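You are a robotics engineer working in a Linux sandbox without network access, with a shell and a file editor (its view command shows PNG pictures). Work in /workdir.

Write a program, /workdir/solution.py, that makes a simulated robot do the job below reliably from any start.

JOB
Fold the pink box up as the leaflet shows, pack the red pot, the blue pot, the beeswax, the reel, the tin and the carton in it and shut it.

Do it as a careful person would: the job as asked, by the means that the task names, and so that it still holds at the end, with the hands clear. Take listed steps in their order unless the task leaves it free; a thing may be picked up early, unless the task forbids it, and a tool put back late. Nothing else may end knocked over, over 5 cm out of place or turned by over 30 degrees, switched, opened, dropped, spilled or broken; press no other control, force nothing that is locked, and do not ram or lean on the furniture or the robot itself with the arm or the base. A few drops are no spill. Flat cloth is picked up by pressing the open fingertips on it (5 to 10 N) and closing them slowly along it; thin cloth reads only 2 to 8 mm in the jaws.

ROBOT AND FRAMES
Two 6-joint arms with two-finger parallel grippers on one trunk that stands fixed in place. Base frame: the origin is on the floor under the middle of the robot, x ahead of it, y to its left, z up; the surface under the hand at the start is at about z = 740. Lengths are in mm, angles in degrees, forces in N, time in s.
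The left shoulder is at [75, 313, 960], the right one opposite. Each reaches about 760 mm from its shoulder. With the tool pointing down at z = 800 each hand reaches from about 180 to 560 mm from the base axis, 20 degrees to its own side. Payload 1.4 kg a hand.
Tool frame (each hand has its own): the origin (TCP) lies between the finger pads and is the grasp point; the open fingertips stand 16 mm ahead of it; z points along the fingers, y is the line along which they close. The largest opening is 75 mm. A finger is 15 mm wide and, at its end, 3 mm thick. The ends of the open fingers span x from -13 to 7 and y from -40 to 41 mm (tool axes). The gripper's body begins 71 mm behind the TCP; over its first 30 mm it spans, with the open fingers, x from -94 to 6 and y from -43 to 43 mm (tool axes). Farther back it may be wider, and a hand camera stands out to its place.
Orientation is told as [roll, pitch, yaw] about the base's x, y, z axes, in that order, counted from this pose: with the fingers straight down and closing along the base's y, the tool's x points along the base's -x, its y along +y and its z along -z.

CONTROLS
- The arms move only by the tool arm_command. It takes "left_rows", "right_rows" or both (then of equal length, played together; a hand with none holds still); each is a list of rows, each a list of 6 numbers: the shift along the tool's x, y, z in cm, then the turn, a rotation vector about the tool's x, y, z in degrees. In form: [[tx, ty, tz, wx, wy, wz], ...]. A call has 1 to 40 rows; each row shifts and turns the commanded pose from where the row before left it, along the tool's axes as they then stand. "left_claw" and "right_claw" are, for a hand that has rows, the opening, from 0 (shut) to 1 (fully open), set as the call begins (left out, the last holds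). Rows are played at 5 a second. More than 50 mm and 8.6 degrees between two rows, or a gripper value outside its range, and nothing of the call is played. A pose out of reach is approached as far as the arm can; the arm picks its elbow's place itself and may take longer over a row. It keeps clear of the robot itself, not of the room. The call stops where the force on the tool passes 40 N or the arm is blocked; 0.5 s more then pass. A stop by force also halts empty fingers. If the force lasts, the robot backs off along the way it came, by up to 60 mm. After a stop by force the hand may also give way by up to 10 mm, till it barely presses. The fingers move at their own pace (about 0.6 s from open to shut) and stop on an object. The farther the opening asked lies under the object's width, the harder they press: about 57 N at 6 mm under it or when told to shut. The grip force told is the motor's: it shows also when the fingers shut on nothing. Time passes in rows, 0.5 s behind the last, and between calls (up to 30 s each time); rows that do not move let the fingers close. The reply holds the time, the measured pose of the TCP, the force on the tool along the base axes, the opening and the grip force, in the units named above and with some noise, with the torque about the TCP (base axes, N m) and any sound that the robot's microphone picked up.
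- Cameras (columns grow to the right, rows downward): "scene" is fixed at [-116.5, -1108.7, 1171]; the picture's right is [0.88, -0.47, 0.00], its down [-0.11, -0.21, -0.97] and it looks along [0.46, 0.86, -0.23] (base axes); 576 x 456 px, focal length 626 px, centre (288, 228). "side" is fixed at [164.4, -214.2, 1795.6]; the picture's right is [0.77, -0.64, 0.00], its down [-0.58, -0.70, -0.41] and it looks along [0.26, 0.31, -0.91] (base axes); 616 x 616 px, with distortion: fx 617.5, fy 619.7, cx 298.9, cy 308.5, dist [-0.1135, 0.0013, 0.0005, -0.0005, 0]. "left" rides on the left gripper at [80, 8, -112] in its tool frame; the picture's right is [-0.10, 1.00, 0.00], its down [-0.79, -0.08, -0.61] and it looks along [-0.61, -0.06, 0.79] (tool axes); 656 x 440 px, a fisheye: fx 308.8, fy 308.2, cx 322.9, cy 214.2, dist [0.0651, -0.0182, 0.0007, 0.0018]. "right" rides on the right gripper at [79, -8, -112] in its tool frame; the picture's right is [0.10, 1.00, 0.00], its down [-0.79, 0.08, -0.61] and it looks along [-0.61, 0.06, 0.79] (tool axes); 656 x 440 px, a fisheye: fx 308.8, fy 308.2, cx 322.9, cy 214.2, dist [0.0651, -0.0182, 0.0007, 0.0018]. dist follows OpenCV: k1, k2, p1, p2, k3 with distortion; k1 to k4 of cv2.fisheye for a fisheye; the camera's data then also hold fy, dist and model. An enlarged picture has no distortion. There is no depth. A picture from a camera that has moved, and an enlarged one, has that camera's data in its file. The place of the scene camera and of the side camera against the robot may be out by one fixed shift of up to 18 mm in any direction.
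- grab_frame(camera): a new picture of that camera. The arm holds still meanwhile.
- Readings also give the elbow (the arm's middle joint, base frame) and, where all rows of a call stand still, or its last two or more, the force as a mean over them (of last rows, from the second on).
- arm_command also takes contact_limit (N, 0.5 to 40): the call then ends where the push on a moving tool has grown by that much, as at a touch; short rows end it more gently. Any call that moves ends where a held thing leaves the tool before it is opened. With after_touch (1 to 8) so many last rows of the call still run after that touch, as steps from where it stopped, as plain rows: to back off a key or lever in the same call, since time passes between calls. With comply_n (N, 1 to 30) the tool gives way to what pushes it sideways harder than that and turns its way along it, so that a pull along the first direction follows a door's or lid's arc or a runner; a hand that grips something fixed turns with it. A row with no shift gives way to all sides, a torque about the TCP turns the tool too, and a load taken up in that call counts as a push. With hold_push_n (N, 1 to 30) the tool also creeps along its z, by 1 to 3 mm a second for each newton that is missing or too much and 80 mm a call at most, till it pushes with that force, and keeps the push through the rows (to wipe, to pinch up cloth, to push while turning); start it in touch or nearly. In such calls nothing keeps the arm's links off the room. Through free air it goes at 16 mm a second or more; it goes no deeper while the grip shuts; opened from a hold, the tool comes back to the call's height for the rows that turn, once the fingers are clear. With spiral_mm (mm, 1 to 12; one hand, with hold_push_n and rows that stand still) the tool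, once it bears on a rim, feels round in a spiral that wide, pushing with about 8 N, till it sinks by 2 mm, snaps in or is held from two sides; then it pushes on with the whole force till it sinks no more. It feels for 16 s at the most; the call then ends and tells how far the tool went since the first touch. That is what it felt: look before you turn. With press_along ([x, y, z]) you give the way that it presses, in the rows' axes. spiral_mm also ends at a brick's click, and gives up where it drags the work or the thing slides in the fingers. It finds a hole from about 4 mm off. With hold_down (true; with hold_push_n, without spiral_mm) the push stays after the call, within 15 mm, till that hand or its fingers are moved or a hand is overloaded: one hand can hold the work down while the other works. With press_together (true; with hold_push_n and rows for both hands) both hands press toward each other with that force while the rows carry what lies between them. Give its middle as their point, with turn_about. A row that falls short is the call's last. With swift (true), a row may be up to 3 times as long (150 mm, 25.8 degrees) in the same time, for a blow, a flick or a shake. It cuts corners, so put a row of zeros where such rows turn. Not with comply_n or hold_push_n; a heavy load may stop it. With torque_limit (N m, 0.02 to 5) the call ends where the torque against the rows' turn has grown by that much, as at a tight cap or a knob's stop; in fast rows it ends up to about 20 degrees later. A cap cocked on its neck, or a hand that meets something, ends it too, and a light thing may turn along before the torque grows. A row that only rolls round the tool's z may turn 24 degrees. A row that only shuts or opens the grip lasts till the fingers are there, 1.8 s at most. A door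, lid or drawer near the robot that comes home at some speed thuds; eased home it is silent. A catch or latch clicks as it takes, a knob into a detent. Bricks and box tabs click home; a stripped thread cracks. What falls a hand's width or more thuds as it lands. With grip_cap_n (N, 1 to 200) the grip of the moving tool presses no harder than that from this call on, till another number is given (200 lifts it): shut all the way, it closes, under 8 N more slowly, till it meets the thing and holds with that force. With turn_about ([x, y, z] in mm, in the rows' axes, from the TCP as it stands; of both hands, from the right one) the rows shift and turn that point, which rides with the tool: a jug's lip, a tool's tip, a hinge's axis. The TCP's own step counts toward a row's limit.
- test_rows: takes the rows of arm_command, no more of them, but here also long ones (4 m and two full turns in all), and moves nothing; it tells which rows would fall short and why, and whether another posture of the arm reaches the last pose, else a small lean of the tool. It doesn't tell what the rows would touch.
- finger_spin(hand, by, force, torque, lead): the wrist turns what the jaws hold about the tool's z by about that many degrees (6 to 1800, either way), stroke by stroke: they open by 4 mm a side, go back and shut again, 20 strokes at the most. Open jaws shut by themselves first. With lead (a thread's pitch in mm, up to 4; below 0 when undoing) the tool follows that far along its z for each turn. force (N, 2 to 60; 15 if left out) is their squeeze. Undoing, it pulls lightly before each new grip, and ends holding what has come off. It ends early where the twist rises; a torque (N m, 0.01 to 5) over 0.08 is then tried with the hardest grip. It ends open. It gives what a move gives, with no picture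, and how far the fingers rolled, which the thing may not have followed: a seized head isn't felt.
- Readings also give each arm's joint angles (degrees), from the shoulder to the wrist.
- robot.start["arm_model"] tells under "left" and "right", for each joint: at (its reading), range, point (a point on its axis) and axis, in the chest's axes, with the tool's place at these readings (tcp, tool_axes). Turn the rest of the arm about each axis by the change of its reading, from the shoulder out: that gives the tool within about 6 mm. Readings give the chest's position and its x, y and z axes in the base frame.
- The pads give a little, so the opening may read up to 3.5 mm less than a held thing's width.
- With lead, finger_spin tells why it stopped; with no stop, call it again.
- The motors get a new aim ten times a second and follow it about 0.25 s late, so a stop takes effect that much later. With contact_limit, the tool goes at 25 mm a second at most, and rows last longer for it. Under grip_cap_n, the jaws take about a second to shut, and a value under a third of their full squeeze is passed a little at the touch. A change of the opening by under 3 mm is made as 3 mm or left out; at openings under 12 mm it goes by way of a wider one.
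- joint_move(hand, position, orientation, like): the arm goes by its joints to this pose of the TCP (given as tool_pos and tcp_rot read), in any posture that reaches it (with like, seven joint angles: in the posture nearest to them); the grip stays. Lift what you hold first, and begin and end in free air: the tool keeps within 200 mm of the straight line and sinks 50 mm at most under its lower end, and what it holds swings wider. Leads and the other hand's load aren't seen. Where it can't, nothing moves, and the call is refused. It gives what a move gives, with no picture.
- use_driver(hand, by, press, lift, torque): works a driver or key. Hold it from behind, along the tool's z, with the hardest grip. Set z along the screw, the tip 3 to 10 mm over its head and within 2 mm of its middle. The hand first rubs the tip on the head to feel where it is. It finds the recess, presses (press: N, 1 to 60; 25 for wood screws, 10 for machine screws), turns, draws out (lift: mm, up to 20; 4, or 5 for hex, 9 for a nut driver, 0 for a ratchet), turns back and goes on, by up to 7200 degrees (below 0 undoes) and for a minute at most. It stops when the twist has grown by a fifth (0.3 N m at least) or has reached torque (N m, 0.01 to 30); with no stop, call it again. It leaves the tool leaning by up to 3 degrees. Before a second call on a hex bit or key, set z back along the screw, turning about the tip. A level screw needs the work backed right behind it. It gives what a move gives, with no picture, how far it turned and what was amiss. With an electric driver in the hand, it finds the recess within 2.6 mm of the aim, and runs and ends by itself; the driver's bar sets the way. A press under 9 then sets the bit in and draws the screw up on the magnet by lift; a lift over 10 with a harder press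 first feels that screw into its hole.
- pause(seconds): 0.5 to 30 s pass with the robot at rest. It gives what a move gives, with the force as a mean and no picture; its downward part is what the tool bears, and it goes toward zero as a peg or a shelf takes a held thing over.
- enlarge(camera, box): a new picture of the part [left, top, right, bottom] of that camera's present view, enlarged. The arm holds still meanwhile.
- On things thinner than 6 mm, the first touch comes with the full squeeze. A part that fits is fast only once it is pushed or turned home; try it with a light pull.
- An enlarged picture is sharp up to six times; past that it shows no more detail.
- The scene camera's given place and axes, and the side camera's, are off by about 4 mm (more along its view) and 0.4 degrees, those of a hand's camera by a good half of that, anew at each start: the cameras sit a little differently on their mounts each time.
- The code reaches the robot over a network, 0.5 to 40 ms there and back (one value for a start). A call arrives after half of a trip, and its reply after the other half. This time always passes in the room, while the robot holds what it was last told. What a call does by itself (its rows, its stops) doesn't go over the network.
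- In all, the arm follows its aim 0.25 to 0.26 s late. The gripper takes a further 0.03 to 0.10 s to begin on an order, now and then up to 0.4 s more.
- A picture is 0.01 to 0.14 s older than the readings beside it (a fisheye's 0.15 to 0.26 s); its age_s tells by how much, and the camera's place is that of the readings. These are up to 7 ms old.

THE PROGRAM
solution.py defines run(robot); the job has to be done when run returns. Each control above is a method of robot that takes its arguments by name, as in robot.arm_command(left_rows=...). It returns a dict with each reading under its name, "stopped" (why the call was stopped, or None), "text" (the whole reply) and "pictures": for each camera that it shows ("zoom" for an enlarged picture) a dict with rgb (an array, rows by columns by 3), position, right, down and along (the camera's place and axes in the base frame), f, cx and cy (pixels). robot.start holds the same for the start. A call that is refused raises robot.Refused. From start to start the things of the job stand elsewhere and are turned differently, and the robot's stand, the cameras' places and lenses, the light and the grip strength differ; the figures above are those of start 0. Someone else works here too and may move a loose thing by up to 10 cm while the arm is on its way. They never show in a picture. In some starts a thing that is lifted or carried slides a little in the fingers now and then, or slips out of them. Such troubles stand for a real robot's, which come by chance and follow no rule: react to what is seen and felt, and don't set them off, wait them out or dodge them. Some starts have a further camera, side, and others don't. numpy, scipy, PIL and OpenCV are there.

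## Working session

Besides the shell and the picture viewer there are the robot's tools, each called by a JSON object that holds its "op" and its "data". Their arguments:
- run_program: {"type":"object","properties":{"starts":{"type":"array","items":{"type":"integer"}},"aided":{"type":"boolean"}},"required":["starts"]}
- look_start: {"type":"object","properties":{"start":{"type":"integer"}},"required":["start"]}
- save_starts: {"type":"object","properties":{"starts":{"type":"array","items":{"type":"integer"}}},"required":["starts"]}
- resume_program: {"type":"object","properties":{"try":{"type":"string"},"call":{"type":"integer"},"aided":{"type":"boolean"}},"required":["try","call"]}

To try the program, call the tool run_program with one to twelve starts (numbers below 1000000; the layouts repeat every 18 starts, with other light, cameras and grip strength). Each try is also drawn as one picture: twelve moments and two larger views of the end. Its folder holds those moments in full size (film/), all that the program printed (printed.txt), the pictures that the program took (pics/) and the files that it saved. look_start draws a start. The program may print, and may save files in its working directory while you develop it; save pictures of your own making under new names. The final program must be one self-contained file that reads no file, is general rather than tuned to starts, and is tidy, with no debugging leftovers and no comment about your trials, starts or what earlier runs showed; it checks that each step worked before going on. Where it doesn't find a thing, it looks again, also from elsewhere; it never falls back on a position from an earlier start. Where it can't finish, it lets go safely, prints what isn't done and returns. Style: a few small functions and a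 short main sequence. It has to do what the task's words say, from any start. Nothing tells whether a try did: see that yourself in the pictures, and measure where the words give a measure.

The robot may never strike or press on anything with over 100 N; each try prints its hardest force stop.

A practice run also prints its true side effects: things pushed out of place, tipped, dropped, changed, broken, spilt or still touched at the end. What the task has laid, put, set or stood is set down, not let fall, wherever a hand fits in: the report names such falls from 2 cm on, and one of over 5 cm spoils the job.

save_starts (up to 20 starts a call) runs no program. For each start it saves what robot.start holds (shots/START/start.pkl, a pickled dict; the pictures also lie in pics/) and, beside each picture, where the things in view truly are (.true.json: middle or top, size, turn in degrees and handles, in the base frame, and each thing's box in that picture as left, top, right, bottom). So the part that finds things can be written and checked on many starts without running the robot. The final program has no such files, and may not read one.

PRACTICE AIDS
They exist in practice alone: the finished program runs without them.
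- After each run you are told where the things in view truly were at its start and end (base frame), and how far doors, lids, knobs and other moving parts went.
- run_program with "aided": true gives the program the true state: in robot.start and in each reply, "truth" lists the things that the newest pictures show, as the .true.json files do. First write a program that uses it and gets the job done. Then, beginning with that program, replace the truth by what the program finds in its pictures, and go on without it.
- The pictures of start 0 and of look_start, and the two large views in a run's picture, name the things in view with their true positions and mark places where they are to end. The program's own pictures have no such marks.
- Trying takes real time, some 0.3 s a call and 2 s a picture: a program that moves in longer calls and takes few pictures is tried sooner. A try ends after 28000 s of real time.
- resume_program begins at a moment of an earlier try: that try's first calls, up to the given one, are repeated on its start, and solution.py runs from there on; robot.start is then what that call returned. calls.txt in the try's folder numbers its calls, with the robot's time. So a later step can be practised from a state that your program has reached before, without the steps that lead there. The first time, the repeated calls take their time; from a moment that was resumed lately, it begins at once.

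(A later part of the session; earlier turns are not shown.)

```bash
cd /workdir; cat dev/c_box.py dev/c2_find.py dev/d_dev.py dev/c3_cal.py dev/d2_look.py
```

```text
CARD = 3.0


def mirrored(half):
    return half + [(-u, v) for u, v in half[::-1]]


def blank():
    """The blank's panels: parent, a point on the crease, its axis, the outline and the outline's creased sides."""
    panels = {
        'base': (None, (0, 0), (1, 0), mirrored([(76.5, 81.5), (76.5, -81.5)]), {0, 1, 2, 3}),
        'front': ('base', (0, -81.5), (-1, 0), mirrored([(78, -81.5), (78, -129.5)]), {1, 3}),
        'top': ('front', (0, -129.5), (-1, 0), mirrored([(73.4, -129.5), (73.4, -135.5)]), {1, 3}),
        'inner': ('top', (0, -135.5), (-1, 0), mirrored([(73.2, -135.5), (71, -182.7), (57.5, -182.7), (57.5, -185.7), (26, -185.7), (26, -182.7)]), {11}),
        'back': ('base', (0, 81.5), (1, 0), mirrored([(76.5, 129.5), (76.5, 81.5)]), {1, 3}),
        'lid': ('back', (0, 129.5), (1, 0), mirrored([(72.2, 283), (72.2, 129.5)]), {0, 1, 2, 3}),
        'flap': ('lid', (0, 283), (1, 0), mirrored([(55.7, 322.6), (67.5, 283)]), {1}),
    }
    for s, n in ((1, '+'), (-1, '-')):
        for name, parent, point, axis, outline, creased in (
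                ('side', 'base', (76.5, 0), (0, -s), [(76.5, 78.7), (124.3, 78.7), (124.3, -78.5), (76.5, -78.5)], {0, 2, 3}),
                ('fear', 'side' + n, (0, -78.5), (-1, 0), [(79.7, -78.5), (122.7, -78.5), (122.7, -118.7), (112.8, -138), (79.7, -138)], {0}),
                ('bear', 'side' + n, (0, 78.7), (1, 0), [(79.7, 78.7), (122.7, 78.7), (122.7, 113.6), (112.6, 134), (79.7, 134)], {0}),
                ('wing', 'lid', (72.2, 0), (0, -s), [(72.2, 276), (112.2, 261), (112.2, 180.4), (106.4, 168), (98, 155), (89.6, 144), (83, 139), (72.2, 136.7)], {7})):
            panels[name + n] = (parent, (s * point[0], point[1]), axis, [(s * u, v) for u, v in outline], creased)
    return panels


PANELS = blank()
NAMES = list(PANELS)
SLOTS = [[(s * 23.8, -72.9), (s * 60.3, -72.9), (s * 60.3, -77.5), (s * 23.8, -77.5)] for s in (1, -1)]


def panel_poses(angles):
    """Where each panel is; 'roll' is shared by the two creases round the front wall's top."""
    out, angles = {'base': np.eye(4)}, dict(angles, top=angles.get('roll', 0) / 2, inner=angles.get('roll', 0) / 2)
    for n, (parent, point, axis, _, _) in PANELS.items():
        if parent:
            out[n] = out[parent] @ about(np.array([*point, CARD / 2]), np.array([*axis, 0]) * angles.get(n, 0.0))
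    return out


def cut_edges(spacing=4.0):
    """Points on the cut edges of the flat blank, with outward normals and their panel's number."""
    out = []
    shapes = [(i, p[3], p[4], 1) for i, p in enumerate(PANELS.values())] + [(0, s, (), -1) for s in SLOTS]
    for i, outline, creased, sign in shapes:
        P = np.array(outline, float)
        sign *= np.sign(cv2.contourArea(P.astype(np.float32), True))
        for j, (a, b) in enumerate(zip(P, np.roll(P, -1, 0))):
            length = np.linalg.norm(b - a)
            if j not in creased and length > 4:
                t, k = (b - a) / length, max(1, int((length - 2) / spacing))
                out += [[*(a + t * (1 + (m + 0.5) / k * (length - 2))), sign * t[1], -sign * t[0], i] for m in range(k)]
    out = np.array(out)
    zero = np.zeros((len(out), 1))
    return np.hstack([out[:, :2], zero]), np.hstack([out[:, 2:4], zero]), out[:, 4].astype(int)


EDGE_P, EDGE_N, EDGE_PANEL = cut_edges()


def inside(outline, P):
    A = np.array(outline, float)
    B = np.roll(A, -1, 0)
    x, y = P[:, :1], P[:, 1:2]
    cross = ((A[:, 1] > y) != (B[:, 1] > y)) & (x < A[:, 0] + (y - A[:, 1]) * (B[:, 0] - A[:, 0]) / (B[:, 1] - A[:, 1] + 1e-9))
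    return cross.sum(1) % 2 == 1


class View:
    """A picture made ready for finding the border of pink card."""

    def __init__(self, pic):
        self.pic = pic
        f = pic['rgb'].astype(np.float32)
        self.pink = np.dstack([f[..., 0] + f[..., 2] - 2 * f[..., 1], f.mean(2)])
        smooth = cv2.GaussianBlur(f, (0, 0), 1.5)
        dark = ((smooth.max(2) < 75) & (np.ptp(smooth, axis=2) < 22)).astype(np.uint8)
        self.dark = cv2.dilate(cv2.morphologyEx(dark, cv2.MORPH_OPEN, np.ones((9, 9), np.uint8)), np.ones((9, 9), np.uint8))

    def border(self, q, n, reach):
        s = np.arange(-reach - 3, reach + 3.01, 0.5)
        g = (q[:, None] + n[:, None] * s[None, :, None] - 0.5).astype(np.float32)
        m, light = cv2.remap(self.pink, g[..., 0], g[..., 1], cv2.INTER_LINEAR).transpose(2, 0, 1)
        d = np.zeros_like(m)
        d[:, 2:-2] = m[:, :-4] + m[:, 1:-3] - m[:, 3:-1] - m[:, 4:]
        score = d * (np.roll(m / (light + 8), 5, 1) > 0.2) * np.exp(-0.5 * (s / reach) ** 2)
        i, k = np.arange(len(q)), score[:, 6:-6].argmax(1) + 6
        w = np.maximum(np.stack([d[i, k + j] for j in range(-3, 4)], 1) - 0.3 * d[i, k][:, None], 0)
        found = q + n * (s[k] + 0.5 * (w @ np.arange(-3, 4)) / (w.sum(1) + 1e-6))[:, None]
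        ok = (score[i, k] > 0.45 * np.maximum(m[i, k - 5], 15)) & self.free(found)
        return found, ok

    def free(self, q):
        H, W = self.dark.shape
        ok = (q[:, 0] > 4) & (q[:, 0] < W - 4) & (q[:, 1] > 4) & (q[:, 1] < H - 4)
        ok[ok] = self.dark[q[ok, 1].astype(int), q[ok, 0].astype(int)] == 0
        return ok

    def match(self, C, angles, reach):
        """Edge points of the model (C: the camera in the box's frame) paired with pixels."""
        poses = panel_poses(angles)
        T = np.array([poses[n] for n in NAMES])
        eye = np.array([apply(inv(t), C[:3, 3]) for t in T])
        P = EDGE_P + np.outer(eye[EDGE_PANEL, 2] > CARD / 2, [0, 0, CARD])
        X, N = place(T, P, EDGE_PANEL), np.einsum('nij,nj->ni', T[EDGE_PANEL, :3, :3], EDGE_N)
        sight = eye[EDGE_PANEL] - P
        seen = np.abs(sight[:, 2]) > 0.1 * np.linalg.norm(sight, axis=1)
        for i, n in enumerate(NAMES):
            L = apply(inv(T[i]), X)
            t = (CARD / 2 - L[:, 2]) / (eye[i, 2] - L[:, 2])
            seen &= ~((t > 0) & (t < 1) & (EDGE_PANEL != i) & inside(PANELS[n][3], L + t[:, None] * (eye[i] - L)))
        K = inv(C)
        q = project(self.pic, apply(K, X))
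        seen &= self.free(q) & (apply(K, X)[:, 2] > 10)
        k = np.flatnonzero(seen)
        if not len(k):
            return P[k], k, q[k], q[k], k
        t = project(self.pic, apply(K, X[k] + np.cross(N[k], T[EDGE_PANEL[k], :3, 2]))) - q[k]
        n = t[:, ::-1] * [-1, 1] / np.linalg.norm(t, axis=1)[:, None]
        n *= np.sign(((project(self.pic, apply(K, X[k] + N[k])) - q[k]) * n).sum(1))[:, None]
        found, ok = self.border(q[k], n, reach)
        return P[k][ok], EDGE_PANEL[k][ok], found[ok], n[ok], EDGE_PANEL[k]

    def misfit(self, C, T, matched):
        P, panel, found, n, _ = matched
        return ((project(self.pic, apply(inv(C), place(T, P, panel))) - found) * n).sum(1)


def place(T, P, panel):
    return np.einsum('nij,nj->ni', T[panel, :3, :3], P) + T[panel, :3, 3]


def stack(angles):
    poses = panel_poses(angles)
    return np.array([poses[n] for n in NAMES])


def nudge(x):
    return pose(x[:3], rotv(x[3:6]))


def fit_flat(view, C):
    """From a rough pose of the camera against the flat blank: the fine one, its weight and how many edge points bear it out."""
    T = stack({})
    for reach in (40, 30, 20, 12, 8, 5, 3, 3):
        m = view.match(C, {}, reach)
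        s = least_squares(lambda x: np.r_[view.misfit(C @ nudge(x), T, m), x / [6, 6, 6, 4, 4, 4] * reach / 8],
                          np.zeros(6), loss='cauchy', f_scale=max(0.5, reach / 6), max_nfev=12)
        C = C @ nudge(s.x)
    good = int((np.abs(s.fun[:-6]) < 1).sum())
    spread = 9 * np.linalg.inv(s.jac.T @ s.jac) + np.diag([0.5, 0.5, 0.5, 0.15, 0.15, 0.15]) ** 2
    return C, np.linalg.inv(np.linalg.cholesky(spread)), good * (good > 0.6 * len(m[4]))


def overhead(pic, C, centre, half, cell, z=TABLE):
    """A square of the level z as the camera at C shows it, seen from above, and where the picture covers it."""
    s = np.arange(-half, half + cell / 2, cell)
    X = np.dstack([*np.meshgrid(centre[0] + s, centre[1] + s, indexing='ij'), np.full((len(s), len(s)), z)])
    c = apply(inv(C), X)
    q = (project(pic, c) - 0.5).astype(np.float32)
    rgb = cv2.remap(pic['rgb'], q[..., 0], q[..., 1], cv2.INTER_LINEAR).astype(np.float32)
    return X, rgb * (c[..., 2:] > 0)


def pink(rgb):
    r, g, b = np.moveaxis(rgb, -1, 0)
    return (r + b - 2 * g > 0.25 * (rgb.mean(-1) + 8)) & (r > b + 10)


def blank_guesses(pic, C, cell=6):
    """The likeliest poses of the flat blank, one for each way round."""
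    X, rgb = overhead(pic, C, (380, 0), 660, cell)
    evidence = np.where(pink(rgb), 1, -1.0 * (rgb.max(2) > 75)).astype(np.float32)
    n, found = 340 // cell, []
    for yaw in range(0, 360, 6):
        shape = np.zeros((2 * n + 1, 2 * n + 1), np.float32)
        for panel in PANELS.values():
            cv2.fillPoly(shape, [np.round((np.array(panel[3]) @ rotv([0, 0, yaw])[:2, :2].T)[:, ::-1] / cell + n).astype(np.int32)], 1)
        score = cv2.filter2D(evidence, -1, shape, borderType=cv2.BORDER_CONSTANT)
        found.append((score.max(), yaw, X.reshape(-1, 3)[score.argmax()]))
    best = max(found, key=lambda f: f[0])
    other = max((f for f in found if cos(f[1] - best[1]) < 0), key=lambda f: f[0])
    return [flat_pose(*f[2][:2], f[1]) for f in (best, other)]


import pickle, sys
np.set_printoptions(suppress=True, precision=2, linewidth=170)
LOG = open('log.txt', 'w', buffering=1)
SHORT = {'left side': 'side-', 'right side': 'side+', 'left front ear': 'fear-', 'right front ear': 'fear+', 'left back ear': 'bear-', 'right back ear': 'bear+',
         'left lid wing': 'wing-', 'right lid wing': 'wing+', 'front wall': 'front', 'wall top': 'top', 'inner wall': 'inner', 'back wall': 'back', 'lid': 'lid', 'lid flap': 'flap'}


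def print(*a):
    LOG.write(' '.join(str(x) for x in a) + '\n')


def truth(r):
    t = {x['name']: x for x in r.get('truth', [])}
    b = t.get('pink box')
    return (b and (*b['centre'], b['yaw'], b['tilt'])), {SHORT[k[9:]]: v['now'] for k, v in t.items() if k[9:] in SHORT}


def true_box(r):
    b = truth(r)[0]
    return flat_pose(b[0], b[1], b[3])


def tip_pose(p, yaw, lean=(0, 0), at=(0, 0, TIP)):
    """lean: where the fingers point, as degrees toward +x and +y."""
    R = rotv([lean[1], -lean[0], 0]) @ rpy(0, 0, yaw)
    return pose(np.asarray(p, float) - R @ at, R)


def rnd(x):
    return '(' + ','.join(f'{v:.0f}' for v in x) + ')'


def report(bot, tag, B, hands=HANDS):
    s = f'{tag}'
    for h in hands:
        a = bot.arms[h]
        n, g = apply(inv(B) @ a.now, [0, 0, TIP]), apply(inv(B) @ a.goal, [0, 0, TIP])
        s += f' {h[0]} {rnd(n)} d{rnd(n - g)} e{rnd(B[:3, :3].T @ vec(a.now[:3, :3] @ a.goal[:3, :3].T) * 10)} F{rnd(-B[:3, :3].T @ a.force)} o{a.opening:.0f}'
    b, ang = truth(bot.reply)
    old = getattr(bot, 'angles', {})
    print(s, '|', b and [round(b[i]) for i in (0, 1, 2, 3)], ' '.join(f'{k}={v:.1f}' for k, v in sorted(ang.items()) if abs(v - old.get(k, 0)) > 1.5 or k in getattr(bot, 'watch', ())), *heard(bot))


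def heard(bot):
    return [l for l in bot.reply['text'].splitlines() if 'sound' in l or 'hear' in l or 'click' in l]


def full(bot):
    a = truth(snap(bot, bot.box, 'scene', 45, (-65, -60, 35)))[1]
    a.update(truth(snap(bot, bot.box, 'side', 45, (65, -60, 35)))[1])
    print('      ', ' '.join(f'{k}={v:.1f}' for k, v in sorted(a.items()) if abs(v) > .5))


def snap(bot, B, cam='side', w=170, at=(0, 0, 20)):
    p = bot.robot.start['pictures'].get(cam) or bot.cams[cam]
    c = apply(inv(cam_pose(p)) @ B, at)
    q, r = project(p, c), w / c[2] * p['f']
    H, W = p['rgb'].shape[:2]
    return bot.robot.enlarge(camera=cam, box=[int(max(0, q[0] - r)), int(max(0, q[1] - r)), int(min(W, q[0] + r)), int(min(H, q[1] + r))])


def keep(bot, tag, h, pic, **more):
    arm = bot.arms[h]
    keep.n = getattr(keep, 'n', 0) + 1
    pickle.dump(dict(tag=tag, h=h, pic=pic, q=arm.q, C=arm.now @ arm.mount, opening=arm.opening, box=bot.box, angles=dict(getattr(bot, 'angles', {})),
                     truth=bot.last.get('truth') if hasattr(bot, 'last') else None, **more), open(f'k{keep.n:03d}_{tag}.pkl', 'wb'))


class Counted:
    def __init__(self, robot, n=0, start=None):
        self.r, self.n, self.start, self.Refused = robot, n, start or robot.start, robot.Refused

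    def __getattr__(self, k):
        def call(**kw):
            self.n += 1
            return getattr(self.r, k)(**kw)
        return call


def checkpoint(bot, name):
    state = {k: v for k, v in bot.__dict__.items() if k not in ('robot', 'arms', 'fit', 'goods', 'last')}
    pickle.dump((bot.robot.n, bot.robot.start, {h: a.__dict__ for h, a in bot.arms.items()}, state, [g.__dict__ for g in bot.goods]), open(f'ck_{name}.pkl', 'wb'))
    print('CHECKPOINT', name, bot.robot.n, f"t={bot.reply['time_s']:.0f}")


def resume(robot, run, name):
    import glob
    n, start, arms, state, things = pickle.load(open(glob.glob(f'/workdir/runs/{run}*/ck_{name}.pkl')[0], 'rb'))
    bot = Bot(Counted(robot, n, start))
    bot.__dict__.update(state)
    bot.goods = goods()
    for g, t in zip(bot.goods, things):
        g.spot, g.yaw = t['spot'], t['yaw']
    for h in HANDS:
        bot.arms[h].__dict__.update(arms[h])
    return bot


# For the left hand (the right one mirrors it): fingertips, yaw, and lean toward +x and +y.
SURVEYS = [((420, 170, 980), 0, (22, 0)), ((340, 200, 990), 0, (0, 0)), ((440, 290, 960), 10, (30, 0)), ((400, 110, 930), -20, (25, 0))]
SIGHTS = [((300, 130, 880), -30, (0, 0)), ((290, 110, 810), -100, (0, -20)), ((420, 130, 800), 0, (20, 0)),
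          ((430, 110, 860), -70, (15, -15)), ((350, 170, 810), -50, (25, 15))]
# How far joints, camera mount and the arm's seat may be from what is told.
DOUBT = [0.6, 0.8, 0.8, 2.5, 1.5, 2.5, 2, 2, 2, 0.25, 0.25, 0.25, 10, 3, 3, 0.5, 0.8, 0.1]


def stand(bot, stance, shift=0.0, **options):
    (x, y, z), yaw, (ahead, aside) = stance
    ends = {}
    for h, arm in bot.arms.items():
        R = rotv([arm.side * aside, -ahead, 0]) @ rpy(0, 0, arm.side * yaw)
        ends[h] = pose([x, arm.side * y + shift, z] - TIP * R[:, 2], R)
    bot.swing(**ends, hold=1, **options)
    for h in HANDS:
        bot.anchor(h)


def sight(bot, pictures=None):
    """What both hand cameras tell of their poses against the flat blank."""
    shots = []
    for h, arm in bot.arms.items():
        view, C = View(pictures[h] if pictures else bot.picture(h)), arm.now @ arm.mount
        guesses = blank_guesses(view.pic, C) + [bot.box] * (bot.box is not None)
        K, weight, good = max((fit_flat(view, inv(B) @ C) for B in guesses), key=lambda fit: fit[2])
        keep(bot, 'cal', h, view.pic, K=K, weight=weight, good=good)
        if good > 80:
            shots.append((arm, arm.q, K, weight))
            B = C @ inv(K)
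            bot.box = flat_pose(B[0, 3], B[1, 3], bearing(B[:, 0]))
    return shots


def calibrate(bot, sets):
    """Fit both arms and the blank's pose in each set of shots; gives the worst shot's misfit."""
    def misfit(x):
        for arm, y in zip(bot.arms.values(), x[:36].reshape(2, 18)):
            arm.offset, arm.mount = y[:6], arm.told_mount @ nudge(y[6:12])
            arm.seat = pose(y[12:15]) @ about(arm.points[0], y[15:])
        out = [x[:36] / np.tile(DOUBT, 2)]
        for shots, y in zip(sets, x[36:].reshape(-1, 3)):
            bot.box = flat_pose(*y)
            for arm, q, K, weight in shots:
                D = inv(bot.box @ K) @ arm.true(q) @ arm.mount
                out.append(weight @ np.r_[D[:3, 3], vec(D[:3, :3])])
        return np.concatenate(out)

    rough = [arm.true(q) @ arm.mount @ inv(K) for arm, q, K, _ in (shots[-1] for shots in sets)]
    fit = least_squares(misfit, np.r_[np.zeros(36), np.ravel([[*B[:2, 3], bearing(B[:, 0])] for B in rough])], x_scale='jac', max_nfev=8)
    bot.fit = fit
    return np.linalg.norm(misfit(fit.x)[36:].reshape(-1, 6), axis=1).max()


def true_spot(bot, good):
    for t in bot.last.get('truth', []):
        if t['name'] == good.name and hasattr(bot, 'delta'):
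            return apply(bot.delta, t['centre']).round(1), t['yaw'], t.get('tilt')


def true_state(bot, h, names):
    b, a = truth(bot.last)
    arm, pic = bot.arms[h], bot.last['pictures'][h]
    want = [m for n in names for m in (('top', 'inner') if n == 'roll' else (n,))] + ['base']
    for n in want:
        if (n not in a if n != 'base' else not b) and 'truth' in bot.last:
            T = panel_poses(bot.angles)[n]
            q = project(pic, apply(inv(arm.now @ arm.mount) @ bot.box @ T, [*np.mean(PANELS[n][3], 0), 0]))
            q = np.clip(q, 30, [620, 400])
            r = bot.robot.enlarge(camera=h, box=[int(q[0] - 25), int(q[1] - 25), int(q[0] + 25), int(q[1] + 25)])
            b = b or truth(r)[0]
            a.update(truth(r)[1])
    if 'top' in a and 'inner' in a:
        a['roll'] = a['top'] + a['inner']
    return b, a


def look(bot, h, v, names, side=None):
    """Look at the box from over the place v along it, and note its pose and the named angles."""
    lean, side = (18, own(bot, h)) if side is None else (8, side)
    reach(bot, h, finger(bot, np.array([0, v, 95]), np.cross(UP, side), turned(UP, side, lean), side), 75, hold=1)
    pic = bot.picture(h)
    b, a = true_state(bot, h, names)
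    keep(bot, 'look', h, pic, names=names, true=a, true_box=b and bot.delta @ flat_pose(b[0], b[1], b[3]))
    bot.angles.update({k: x for k, x in a.items() if k in bot.angles})
    if b:
        bot.box = bot.delta @ flat_pose(b[0], b[1], b[3])
    print('   look', keep.n, f"t={bot.reply['time_s']:.0f}", b, ' '.join(f'{k}={x:.0f}' for k, x in bot.angles.items() if abs(x) > .5), [n for n in names if n not in a])
```

```bash
cd /workdir; cat dev/f_sk.py dev/g_lid.py
```

```text
def named(kind, s):
    return kind + '+-'[int(s < 0)]


def other(h):
    return HANDS[h == 'left']


def own(bot, h):
    """The box's axis that points to this hand's side."""
    return V if h == bot.back else -V


def near(bot):
    return -U * np.sign(bot.box[0, 0])


def finger(bot, tip, line, up, camera, half=0.0, force=(0, 0, 0)):
    """A waypoint in the box's frame: the fingertip `half` along the closing line lies at tip and exerts force."""
    R = bot.box[:3, :3]
    F = R @ np.asarray(force, float)
    return bot.box @ tool_at(tip - line * half, line, up, camera), np.r_[F, np.cross(R @ line * half, F)]


def claw(h, opening):
    return {} if opening is None else {h + '_claw': float(np.clip(opening / 75, 0, 1))}


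def move(bot, h, way, opening=None, **options):
    ok = bot.go(**{h: way}, **claw(h, opening), **options)
    if not ok and bot.held and bot.held[0] != h:
        bot.go(**{bot.held[0]: (bot.arms[bot.held[0]].now, bot.held[1])})
    return ok


def reach(bot, h, way, opening=None, **options):
    bot.swing(**{h: way[0] if isinstance(way, tuple) else way}, **claw(h, opening), grip_cap_n=200, **options)
    bot.anchor(h)


def reaches(bot, h, T, margin=6):
    return bot.arms[h].posture(T, margin) is not None


def track(bot, h, way, most=5):
    """Follow waypoints against a resistance that is only roughly known, making up for the arm's lag as it shows."""
    arm, more = bot.arms[h], np.zeros(6)
    for T, push in way:
        move(bot, h, (T, push + more), step=8)
        report(bot, f'  track {rnd(bot.box[:3, :3].T @ (push + more)[:3])}', bot.box, [h])
        more[:3] += 0.7 * (arm.load - (push + more)[:3])
        more *= min(1, most / (np.linalg.norm(more) + 1e-6))


def hold(bot, h, v, lean=30, press=20, u=0):
    """Pin the box to the table with the shut fingertips."""
    def at(z, f=0):
        return finger(bot, np.array([u, v, z]), V, turned(UP, own(bot, h), lean), near(bot), 0, -f * UP)
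    reach(bot, h, at(100), 0)
    move(bot, h, [at(15), at(3), at(3, press)], step=20, hold=1)
    bot.held = h, at(3, press)[1]
    report(bot, 'hold', bot.box, [h])


def let_go(bot, h):
    bot.held = None
    move(bot, h, [pose([0, 0, z]) @ bot.arms[h].now for z in (3, 100)], step=25)
    park(bot, h)


def park(bot, h):
    T = pose([270, 400 * bot.arms[h].side, 930], DOWN)
    if gap(bot.arms[h].goal, T)[0] > 10:
        reach(bot, h, T)


def drag(bot, goal, press=9):
    """Slide the blank over the table under two fingertips."""
    start, ways = bot.box, {}
    for h, v in ((bot.front, -20), (bot.back, 225)):
        spot = np.array([0, v, CARD]) + near(bot) * np.clip(apply(blend(start, goal, 0.4), [0, v, 0])[0] - 345, -40, 40)
        ends = [apply(B, spot) for B in (start, goal)]
        home = max(((bot.arms[h].points[0] - p) * [1, 1, 0] for p in ends), key=np.linalg.norm)
        up, side = turned(UP, unit(home), np.clip(np.linalg.norm(home) / 4 - 105, 0, 35)), heading(115 * bot.arms[h].side)
        pull = 0.37 * press * (ends[1] - ends[0]) / max(np.linalg.norm(ends[1] - ends[0]), 10)
        steps = [(0, 60, 0, 0), (0, 10, 0, 0), (0, 0, 0, 0), (0, 0, press, 0), *((t, 0, press, 1) for t in np.linspace(0, 1, 5)), (1, 0, press, 0)]
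        ways[h] = [(tool_at(apply(blend(start, goal, t), spot + z * UP), np.cross(up, side), up, side), k * pull - f * UP) for t, z, f, k in steps]
    bot.swing(**{h: way[0][0] for h, way in ways.items()}, left_claw=0, right_claw=0)
    bot.go(**ways, step=12)
    report(bot, 'dragged', goal)
    bot.go(**{h: [pose([0, 0, z]) @ bot.arms[h].now for z in (3, 80)] for h in HANDS})
    bot.box = goal


class Crease:
    """A crease of a panel that lies on the table, in the box's frame."""

    def __init__(self, name, h, point, out, width, camera, roll, tilt=0):
        self.name, self.h, self.out, self.width, self.camera, self.roll, self.tilt = name, h, out, width, camera, roll, tilt
        self.point = np.array([*point, 0.0])


def pry(bot, c, press=20):
    """One finger stands inside the crease, the other presses the panel's edge and lifts it."""
    arm, angle = bot.arms[c.h], bot.angles[c.name]
    inside = 7 + angle / 4
    span = inside + c.width * cos(angle)

    def at(w, roll, f=press, lift=0, share=0):
        line, tilt = turned(c.out, UP, roll), c.tilt * max(0, roll - 20) / 28
        foot = c.point - inside * c.out + (CARD + lift + 4 * sin(tilt)) * UP
        return finger(bot, foot + share * w * line, line, turned(turned(UP, -c.out, roll), c.camera, tilt), c.camera, (share - 0.5) * w, -f * UP)

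    wide = min(75, span + 10)
    reach(bot, c.h, at(wide, 8, 0, 70), wide)
    move(bot, c.h, [at(wide, 0, 0, 45), at(wide, -3.5, 0, 8), at(wide, -3.5, 4, 0, 0.3), at(wide, -3.5, press, 0, 0.3)], step=20)
    move(bot, c.h, at(span - 2, -3.5, press, 0, 0.3), 0, hold=4, grip_cap_n=14)
    report(bot, 'pry', bot.box, [c.h])
    for roll in np.arange(1, 4) * c.roll / 3:
        move(bot, c.h, at(arm.opening - 1, roll), turn=2.5)
        report(bot, f'rolled {roll:.0f}', bot.box, [c.h])
        if arm.opening < c.width / 2:
            break
    move(bot, c.h, at(arm.opening, roll / 3, 10), turn=5)
    move(bot, c.h, at(0.5 * (arm.opening + wide), roll / 3, 8), wide, grip_cap_n=200)
    move(bot, c.h, [at(wide, roll / 6, 3), at(wide, 0, 0, 10), at(wide, 2, 0, 45), at(wide, 8, 0, 70)])


def sweep(bot, c, peak, press):
    """Bring a panel that stands off the table up and over with one finger, and press its crease."""
    angle, r = bot.angles[c.name], c.width - 9

    def at(x, z, f=(0, 0)):
        return finger(bot, c.point + x * c.out + z * UP, c.out, turned(UP, c.camera, 10), c.camera, 37.5, f[0] * c.out + f[1] * UP)

    def on(t, f):
        if t < 90:
            return at(c.width * cos(t) + 1.5 * sin(t), max(3, c.width * sin(t) - 9), (-f, 0))
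        return at(r * cos(t) + 1.5 * sin(t), 1.5 + r * sin(t) - 1.5 * cos(t), (-f * sin(t), f * cos(t)))

    x = c.width * cos(angle) + 13
    reach(bot, c.h, at(x, 75), 75)
    move(bot, c.h, [at(x, max(3, c.width * sin(angle) - 12)), on(angle, 0)], step=15)
    report(bot, 'at', bot.box, [c.h])
    track(bot, c.h, [on(t, min(1.5 + t / 38, (t - angle) / 8)) for t in (35, 55, 75, 95, 112, 126, 138) if angle + 5 < t <= peak])
    if not press:
        return move(bot, c.h, [on(70, 0), on(40, 0), at(45, 80)], step=15)
    move(bot, c.h, (on(peak, 0)[0], at(0, 0, (-0.15 * press, -press))[1]), hold=1)
    report(bot, f'f={press}', bot.box, [c.h])
    move(bot, c.h, [on(peak - 10, 3), on(125, 1), on(105, 0), at(6, c.width), at(12, 80)], step=15)


def crease(bot, c, check, goal, peak, press):
    """Pry a panel up and fold it over till it rests at goal or beyond."""
    for _ in range(8):
        if bot.angles[c.name] >= goal:
            return
        if bot.angles[c.name] < 12:
            pry(bot, c)
        else:
            sweep(bot, c, peak, press)
            peak, press = min(peak + 4, 165), min(press + 4, 24) * (press > 0)
        check()
    raise Failed(f'the {c.name} does not stay folded')


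def fold_sides(bot):
    h = bot.front
    check = lambda: look(bot, h, -90, ['side+', 'side-', 'fear+', 'fear-'])
    hold(bot, bot.back, 62, u=15 * near(bot)[0])
    check()
    for s in -near(bot)[0] * np.array([1, -1]):
        c = Crease(named('side', s), h, (76.5 * s, -45), s * U, 48, -V, 42, 22 * (s == near(bot)[0]))
        crease(bot, c, check, 88, 152, 19)
    let_go(bot, bot.back)


def on_panel(bot, name, spot, up, camera, angle, lift=0):
    """The tool's pose with the fingers on both faces of a panel, given on the flat blank."""
    T = panel_poses({**bot.angles, name: angle})[name]
    R = T[:3, :3]
    return bot.box @ tool_at(apply(T, [*spot, CARD / 2]) + lift * R @ up, R[:, 2], R @ up, R @ camera)


def turn_ear(bot, h, kind, s):
    """Take an ear by its faces and turn it in as far as the wrist goes."""
    name, d = named(kind, s), own(bot, h)
    angle, ways = bot.angles[name], []
    for camera in (d, -d):
        at = lambda t, lift=0, camera=camera: on_panel(bot, name, (s * 107, d[1] * 120), s * U, camera, t, lift)
        span = [t for t in np.linspace(angle, 145, 25) if reaches(bot, h, at(t)) and reaches(bot, h, at(t, 45))]
        if span and span[0] < angle + 32:
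            ways.append((span[np.argmax(np.diff(span + [999]) > 12)], span[0], at))
    if not ways:
        raise Failed(f'the {name} is out of reach')
    peak, first, at = max(ways, key=lambda way: way[0])
    rest = 0.6 * (peak - 20)
    askew = lambda lift: pose(at(angle, lift)[:3, 3], at(first)[:3, :3])
    reach(bot, h, askew(45), 30 + (first - angle) / 4)
    move(bot, h, [askew(0), at(first)], step=15)
    move(bot, h, at(first), 0, hold=3)
    report(bot, f'pinched {name} {angle:.0f} {first:.0f} {peak:.0f}', bot.box, [h])
    move(bot, h, [at(t) for a, b in ((first, peak), (peak, rest)) for t in [*np.linspace(a, b, int(abs(b - a) / 6) + 2), b]])
    move(bot, h, at(rest), 24, hold=1)
    move(bot, h, at(rest, 45), step=15)


def set_ear(bot, h, kind, s):
    """Lead an ear on with one finger, then squeeze it against its side wall so that it stays square."""
    d, wide = own(bot, h), 56
    def at(angle, z=31, f=0):
        along, out = turned(d, -s * U, angle), turned(s * U, d, angle)
        tip = 76.5 * s * U + 78.6 * d + 41 * along + np.interp(angle, (90, 135), (7, 3)) * out + z * UP
        return finger(bot, tip, s * U, turned(UP, d, 25), d, -wide / 2, -f * out)
    angle = bot.angles[named(kind, s)]
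    reach(bot, h, at(angle - 22, 85), wide)
    move(bot, h, [at(angle - 22), at(angle)] + [at(t, f=1.2) for t in range(90, 136, 15)], step=12, hold=1)
    report(bot, 'led', bot.box, [h])
    move(bot, h, at(135), 0, hold=5)
    report(bot, 'squeezed', bot.box, [h])
    move(bot, h, at(135), wide, hold=2)
    move(bot, h, [at(t) for t in (120, 105, 90, 75)] + [at(75, 85)], step=15)


def fold_ears(bot, h, kind):
    d, ears = own(bot, h)[1], [kind + '+', kind + '-']
    park(bot, h)
    hold(bot, other(h), -d * 112)
    for _ in range(6):
        look(bot, h, d * 75, ['side+', 'side-', *ears])
        if min(bot.angles[n] for n in ears) >= 84:
            park(bot, h)
            return let_go(bot, other(h))
        for s, name in zip((1, -1), ears):
            if bot.angles[name] < 84:
                (turn_ear if bot.angles[name] < 55 else set_ear)(bot, h, kind, s)
    raise Failed('the ears do not stay turned in')


def raise_front(bot, h, camera):
    """Slide the lower finger under the front and stand the front wall up."""
    def at(x, z, f=(0, 0), lean=50):
        return finger(bot, np.array([0, -81.5 - x, z]), turned(V, UP, lean), turned(UP, -V, lean), camera, -37.5, [0, f[0], f[1]])
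    reach(bot, h, at(116, 60, lean=45), 75)
    move(bot, h, [at(114, 6), at(112, 1, (0, -5)), at(101, 1, (2, -5)), at(90, 1, (2, -4))], step=10, hold=1)
    report(bot, 'edge', bot.box, [h])
    for w in (at(84, 25, (1, 1)), at(60, 35, (1, 1)), at(32, 37, (1.5, 1.5), 45), at(10, 40, (3, 1), 45)):
        move(bot, h, w, step=8)
        report(bot, 'front', bot.box, [h])
    move(bot, h, [at(35, 45, lean=45), at(125, 60, lean=45)], step=12)
    report(bot, 'front rest', bot.box, [h])


def roll_front(bot, h, camera):
    """With one finger behind the front wall, press the inner wall down and squeeze its tabs into the slots."""
    def at(a, b, f=(0, 0)):
        A, B = (np.array([0, -81.5 + p[0], p[1]]) for p in (a, b))
        line = unit(A - B)
        return finger(bot, (A + B) / 2, line, np.cross(U, line), camera, 0, [0, *f]), np.linalg.norm(A - B)
    def on(front, total, r=35):
        T = panel_poses({'front': front, 'roll': total})['inner']
        return apply(T, [0, -135.5 - r, 0])[1:] + [81.5, 0]
    front, total = bot.angles['front'], bot.angles['roll']
    pair = lambda a, f=(0, 0): at(a, a - [39, 39], f)
    first = on(front, total)
    reach(bot, h, pair(first + [-45, 20])[0], 55)
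    move(bot, h, [pair(first - [30, 0])[0], pair(first)[0]], step=15)
    report(bot, 'touch', bot.box, [h])
    for a, f in ((on(65, total + 8), (0.5, 0)), (on(83, total + 18), (1.5, -0.5)), (on(83, 45), (1, -2)), (on(80, 70), (0, -4))):
        move(bot, h, pair(a, f)[0], step=8)
        report(bot, 'up', bot.box, [h])
    for a, t, f in ((82, 90, (-1, -5)), (82, 105, (-1.5, -5)), (84, 120, (-1.5, -5)), (86, 135, (-1.5, -5)), (88, 150, (-1.5, -5))):
        way, w = at(on(a, t, 37), (-1.5 - 20 * cos(a), 20), f)
        move(bot, h, way, w, turn=4, hold=1)
        report(bot, f'roll {t} w={w:.0f}', bot.box, [h])
    move(bot, h, at((20, 12), (-1.5, 12), (0, -2))[0], 21, hold=1)
    report(bot, 'low', bot.box, [h])
    move(bot, h, at((7.5, 12), (-1.5, 12), (0, -2))[0], 0, hold=4)
    report(bot, 'squeeze', bot.box, [h])
    move(bot, h, at((22, 14), (-8, 14))[0], 30, hold=2)
    report(bot, 'open', bot.box, [h])
    move(bot, h, at((22, 75), (-8, 75))[0], step=15)


def seat_front(bot, h):
    """Press on the top of the rolled wall till its tabs click home."""
    def on(z, f=0):
        return finger(bot, np.array([0, -77, z]), U, UP, -V, 0, [0, 0, -f])
    reach(bot, h, on(75), 60)
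    move(bot, h, [on(54), on(52, 29)], hold=2, step=10)
    report(bot, 'seated', bot.box, [h])
    move(bot, h, [on(54), on(90)])


def fold_front(bot):
    h = bot.front
    hold(bot, bot.back, 20, 20)
    for _ in range(8):
        look(bot, h, -110, ['front', 'roll'], near(bot))
        if bot.angles['roll'] > 168:
            park(bot, h)
            return let_go(bot, bot.back)
        if bot.angles['front'] > 35:
            checkpoint(bot, 'raised')
            roll_front(bot, h, near(bot))
            seat_front(bot, h)
        elif bot.angles['front'] + bot.angles['roll'] > 8:
            raise_front(bot, h, near(bot))
        else:
            pry(bot, Crease('roll', h, (0, -129.5), -V, 53.2, near(bot), 28), 16)
    raise Failed('the front wall is not locked')


def fold_lid_edges(bot):
    h = bot.back
    check = lambda: look(bot, h, 265, ['wing+', 'wing-'])
    hold(bot, bot.front, 142)
    check()
    for s in -near(bot)[0] * np.array([1, -1]):
        crease(bot, Crease(named('wing', s), h, (72.2 * s, 235), s * U, 40, V, 44, 12 * (s == near(bot)[0])), check, 88, 163, 12)
    checkpoint(bot, 'wings')
    crease(bot, Crease('flap', h, (0, 283), V, 39.6, near(bot), 38), lambda: look(bot, h, 300, ['flap'], near(bot)), 40, 95, 0)
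    park(bot, h)
    let_go(bot, bot.front)


def grip_front(bot):
    h = bot.front
    at = lambda z, f=0: finger(bot, np.array([0, -78.5, z]), V, UP, near(bot), 0, -f * UP)
    reach(bot, h, at(100), 28)
    move(bot, h, [at(60), at(27)], step=15)
    move(bot, h, at(27), 0, hold=3)
    move(bot, h, at(27, 6))
    bot.held = h, at(27, 6)[1]
    report(bot, 'gripped', bot.box, [h])


def free_front(bot):
    h = bot.front
    at = lambda z: finger(bot, np.array([0, -78.5, z]), V, UP, near(bot))
    bot.held = None
    move(bot, h, at(27), 28, hold=2)
    move(bot, h, [at(62), finger(bot, np.array([0, -140, 70]), V, turned(UP, -V, 20), near(bot))], step=20)


def steer(bot, h, way, tries=3, within=1.5, most=5, more=None):
    """Follow waypoints against loads that are only roughly known, making up for the lag that shows."""
    arm, more = bot.arms[h], np.zeros(6) if more is None else more
    for T, push in way:
        for i in range(tries):
            move(bot, h, (T, push + more), step=8)
            if gap(arm.now, T)[0] < within:
                break
            more = more + 0.7 * np.linalg.solve(arm.give(arm.aim), arm.aim - arm.q)
            more *= min(1, most / np.linalg.norm(more[:3]))
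        report(bot, f'  steer {i} {rnd(bot.box[:3, :3].T @ (push + more)[:3] * 10)}', bot.box, [h])
    return more


def on_lid(back, lid, s, off=0.0):
    return apply(panel_poses({'back': back, 'lid': lid})['lid'], [0, 129.5 + s, -off])


def on_flap(back, lid, flap, r):
    return apply(panel_poses({'back': back, 'lid': lid, 'flap': flap})['flap'], [0, 283 + r, 0])


def behind_lid(bot, tip, slope, f=0.0):
    """A waypoint for the shut fingers that push the lid up from below, the lid standing at slope."""
    side = turned(V, near(bot), np.clip(95 - slope, 0, 35))
    return finger(bot, tip, side, turned(UP, side, np.clip(150 - slope, 0, 62)), near(bot), 0, f * turned(UP, -V, slope))


def lid_path(bot):
    return [behind_lid(bot, on_lid(b, l, s), b + l, b / 45) for b, l, s in ((24, 14, 140), (36, 21, 130), (48, 27, 125), (60, 32, 115), (70, 36, 100))]


def raise_back(bot):
    """Slide the shut fingers under the flap and push the lid up, and the back wall with it."""
    h = bot.back
    for _ in range(3):
        grip_front(bot)
        reach(bot, h, behind_lid(bot, np.array([0, 335, 90]), 0), 0)
        move(bot, h, [behind_lid(bot, np.array([0, v, z]), 0) for v, z in ((330, 12), (297, 7))], step=15)
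        move(bot, h, [behind_lid(bot, on_flap(b, l, bot.angles['flap'], 14), b + l, 0.5) for b, l in ((8, 4), (16, 9))] + lid_path(bot), step=10, hold=1)
        report(bot, 'upright', bot.box)
        move(bot, h, [T for T, _ in lid_path(bot)[3:0:-1]] + [behind_lid(bot, np.array([0, 300, 110]), 40)], step=15)
        park(bot, h)
        free_front(bot)
        look(bot, bot.front, 20, ['back', 'lid'])
        if bot.angles['back'] > 25:
            return
    raise Failed('the back wall does not stand')


def tuck_lid(bot):
    h, guide = bot.back, bot.front

    def top(lid, off=0.0, press=0.0, at=6, stop=0.0):
        line = turned(UP, -V, lid)
        return finger(bot, on_lid(90, lid, at, off), line, np.cross(line, U), near(bot), at - 37, -press * UP - stop * V)
    def ahead(v, z, f=0.0):
        return finger(bot, np.array([0, v, z]), V, turned(UP, -V, 25), near(bot), 0, f * V)
    def tuck(lid, flap, f):
        tip = on_flap(89, lid, flap, 39.6)
        return ahead(tip[1] - 2, tip[2] - 9, f)
    grip_front(bot)
    reach(bot, h, behind_lid(bot, np.array([0, 300, 110]), 40), 0)
    move(bot, h, lid_path(bot)[1:], step=12)
    report(bot, 'upright', bot.box)
    free_front(bot)
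    move(bot, guide, [finger(bot, np.array([0, -83 - x, 30]), V, turned(UP, -V, 45), near(bot)) for x in (40, 1)], 0, step=15)
    move(bot, h, finger(bot, on_lid(90, 45, 70), V, turned(UP, V, 30), near(bot), 0, 2.2 * turned(UP, -V, 135)), step=10)
    report(bot, 'over', bot.box, [h])
    move(bot, h, top(66, 10, 1.5, 68), 60, step=10)
    steer(bot, h, [top(66, 6, 1.5, 68)])
    move(bot, h, [top(66, 0, 3, 30), top(66, 0, 10, 12, 1.5)], hold=1)
    report(bot, 'poised', bot.box, [h])
    checkpoint(bot, 'poised')
    move(bot, guide, [finger(bot, np.array([0, -125, 35]), V, turned(UP, -V, 45), near(bot)), ahead(-115, 85)], step=15)
    more = steer(bot, guide, [tuck(66, 42, 0)] + [tuck(*w) for w in ((66, 58, 2.5), (66, 70, 4), (67, 80, 4.5), (68, 88, 4.5), (70, 93, 4.5), (72, 96, 4.5))])
    for lid in (75, 79):
        move(bot, h, top(lid, 0, 10, 35, 1.5), hold=1)
        report(bot, f'pitched {lid}', bot.box)
    move(bot, guide, [ahead(-76, 57), ahead(-120, 70)], step=10)
    report(bot, 'left', bot.box)
    for lid, f, at in ((84, 10, 35), (90, 10, 45), (90, 12, 52)):
        move(bot, h, top(lid, 0, f, at), hold=1)
        report(bot, f'push {lid}', bot.box, [h])
    checkpoint(bot, 'shut')
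    move(bot, h, [pose([0, 0, 4]) @ bot.arms[h].now, pose([0, 30, 60]) @ bot.arms[h].now], step=10)
    report(bot, 'off', bot.box, [h])
    park(bot, h)


def shut_lid(bot):
    for _ in range(4):
        tuck_lid(bot)
        bot.take(bot.robot.pause(seconds=3))
        look(bot, bot.front, -30, ['back', 'lid'])
        if bot.angles['back'] + bot.angles['lid'] > 175:
            return park(bot, bot.front)
    raise Failed('the lid does not stay shut')
```

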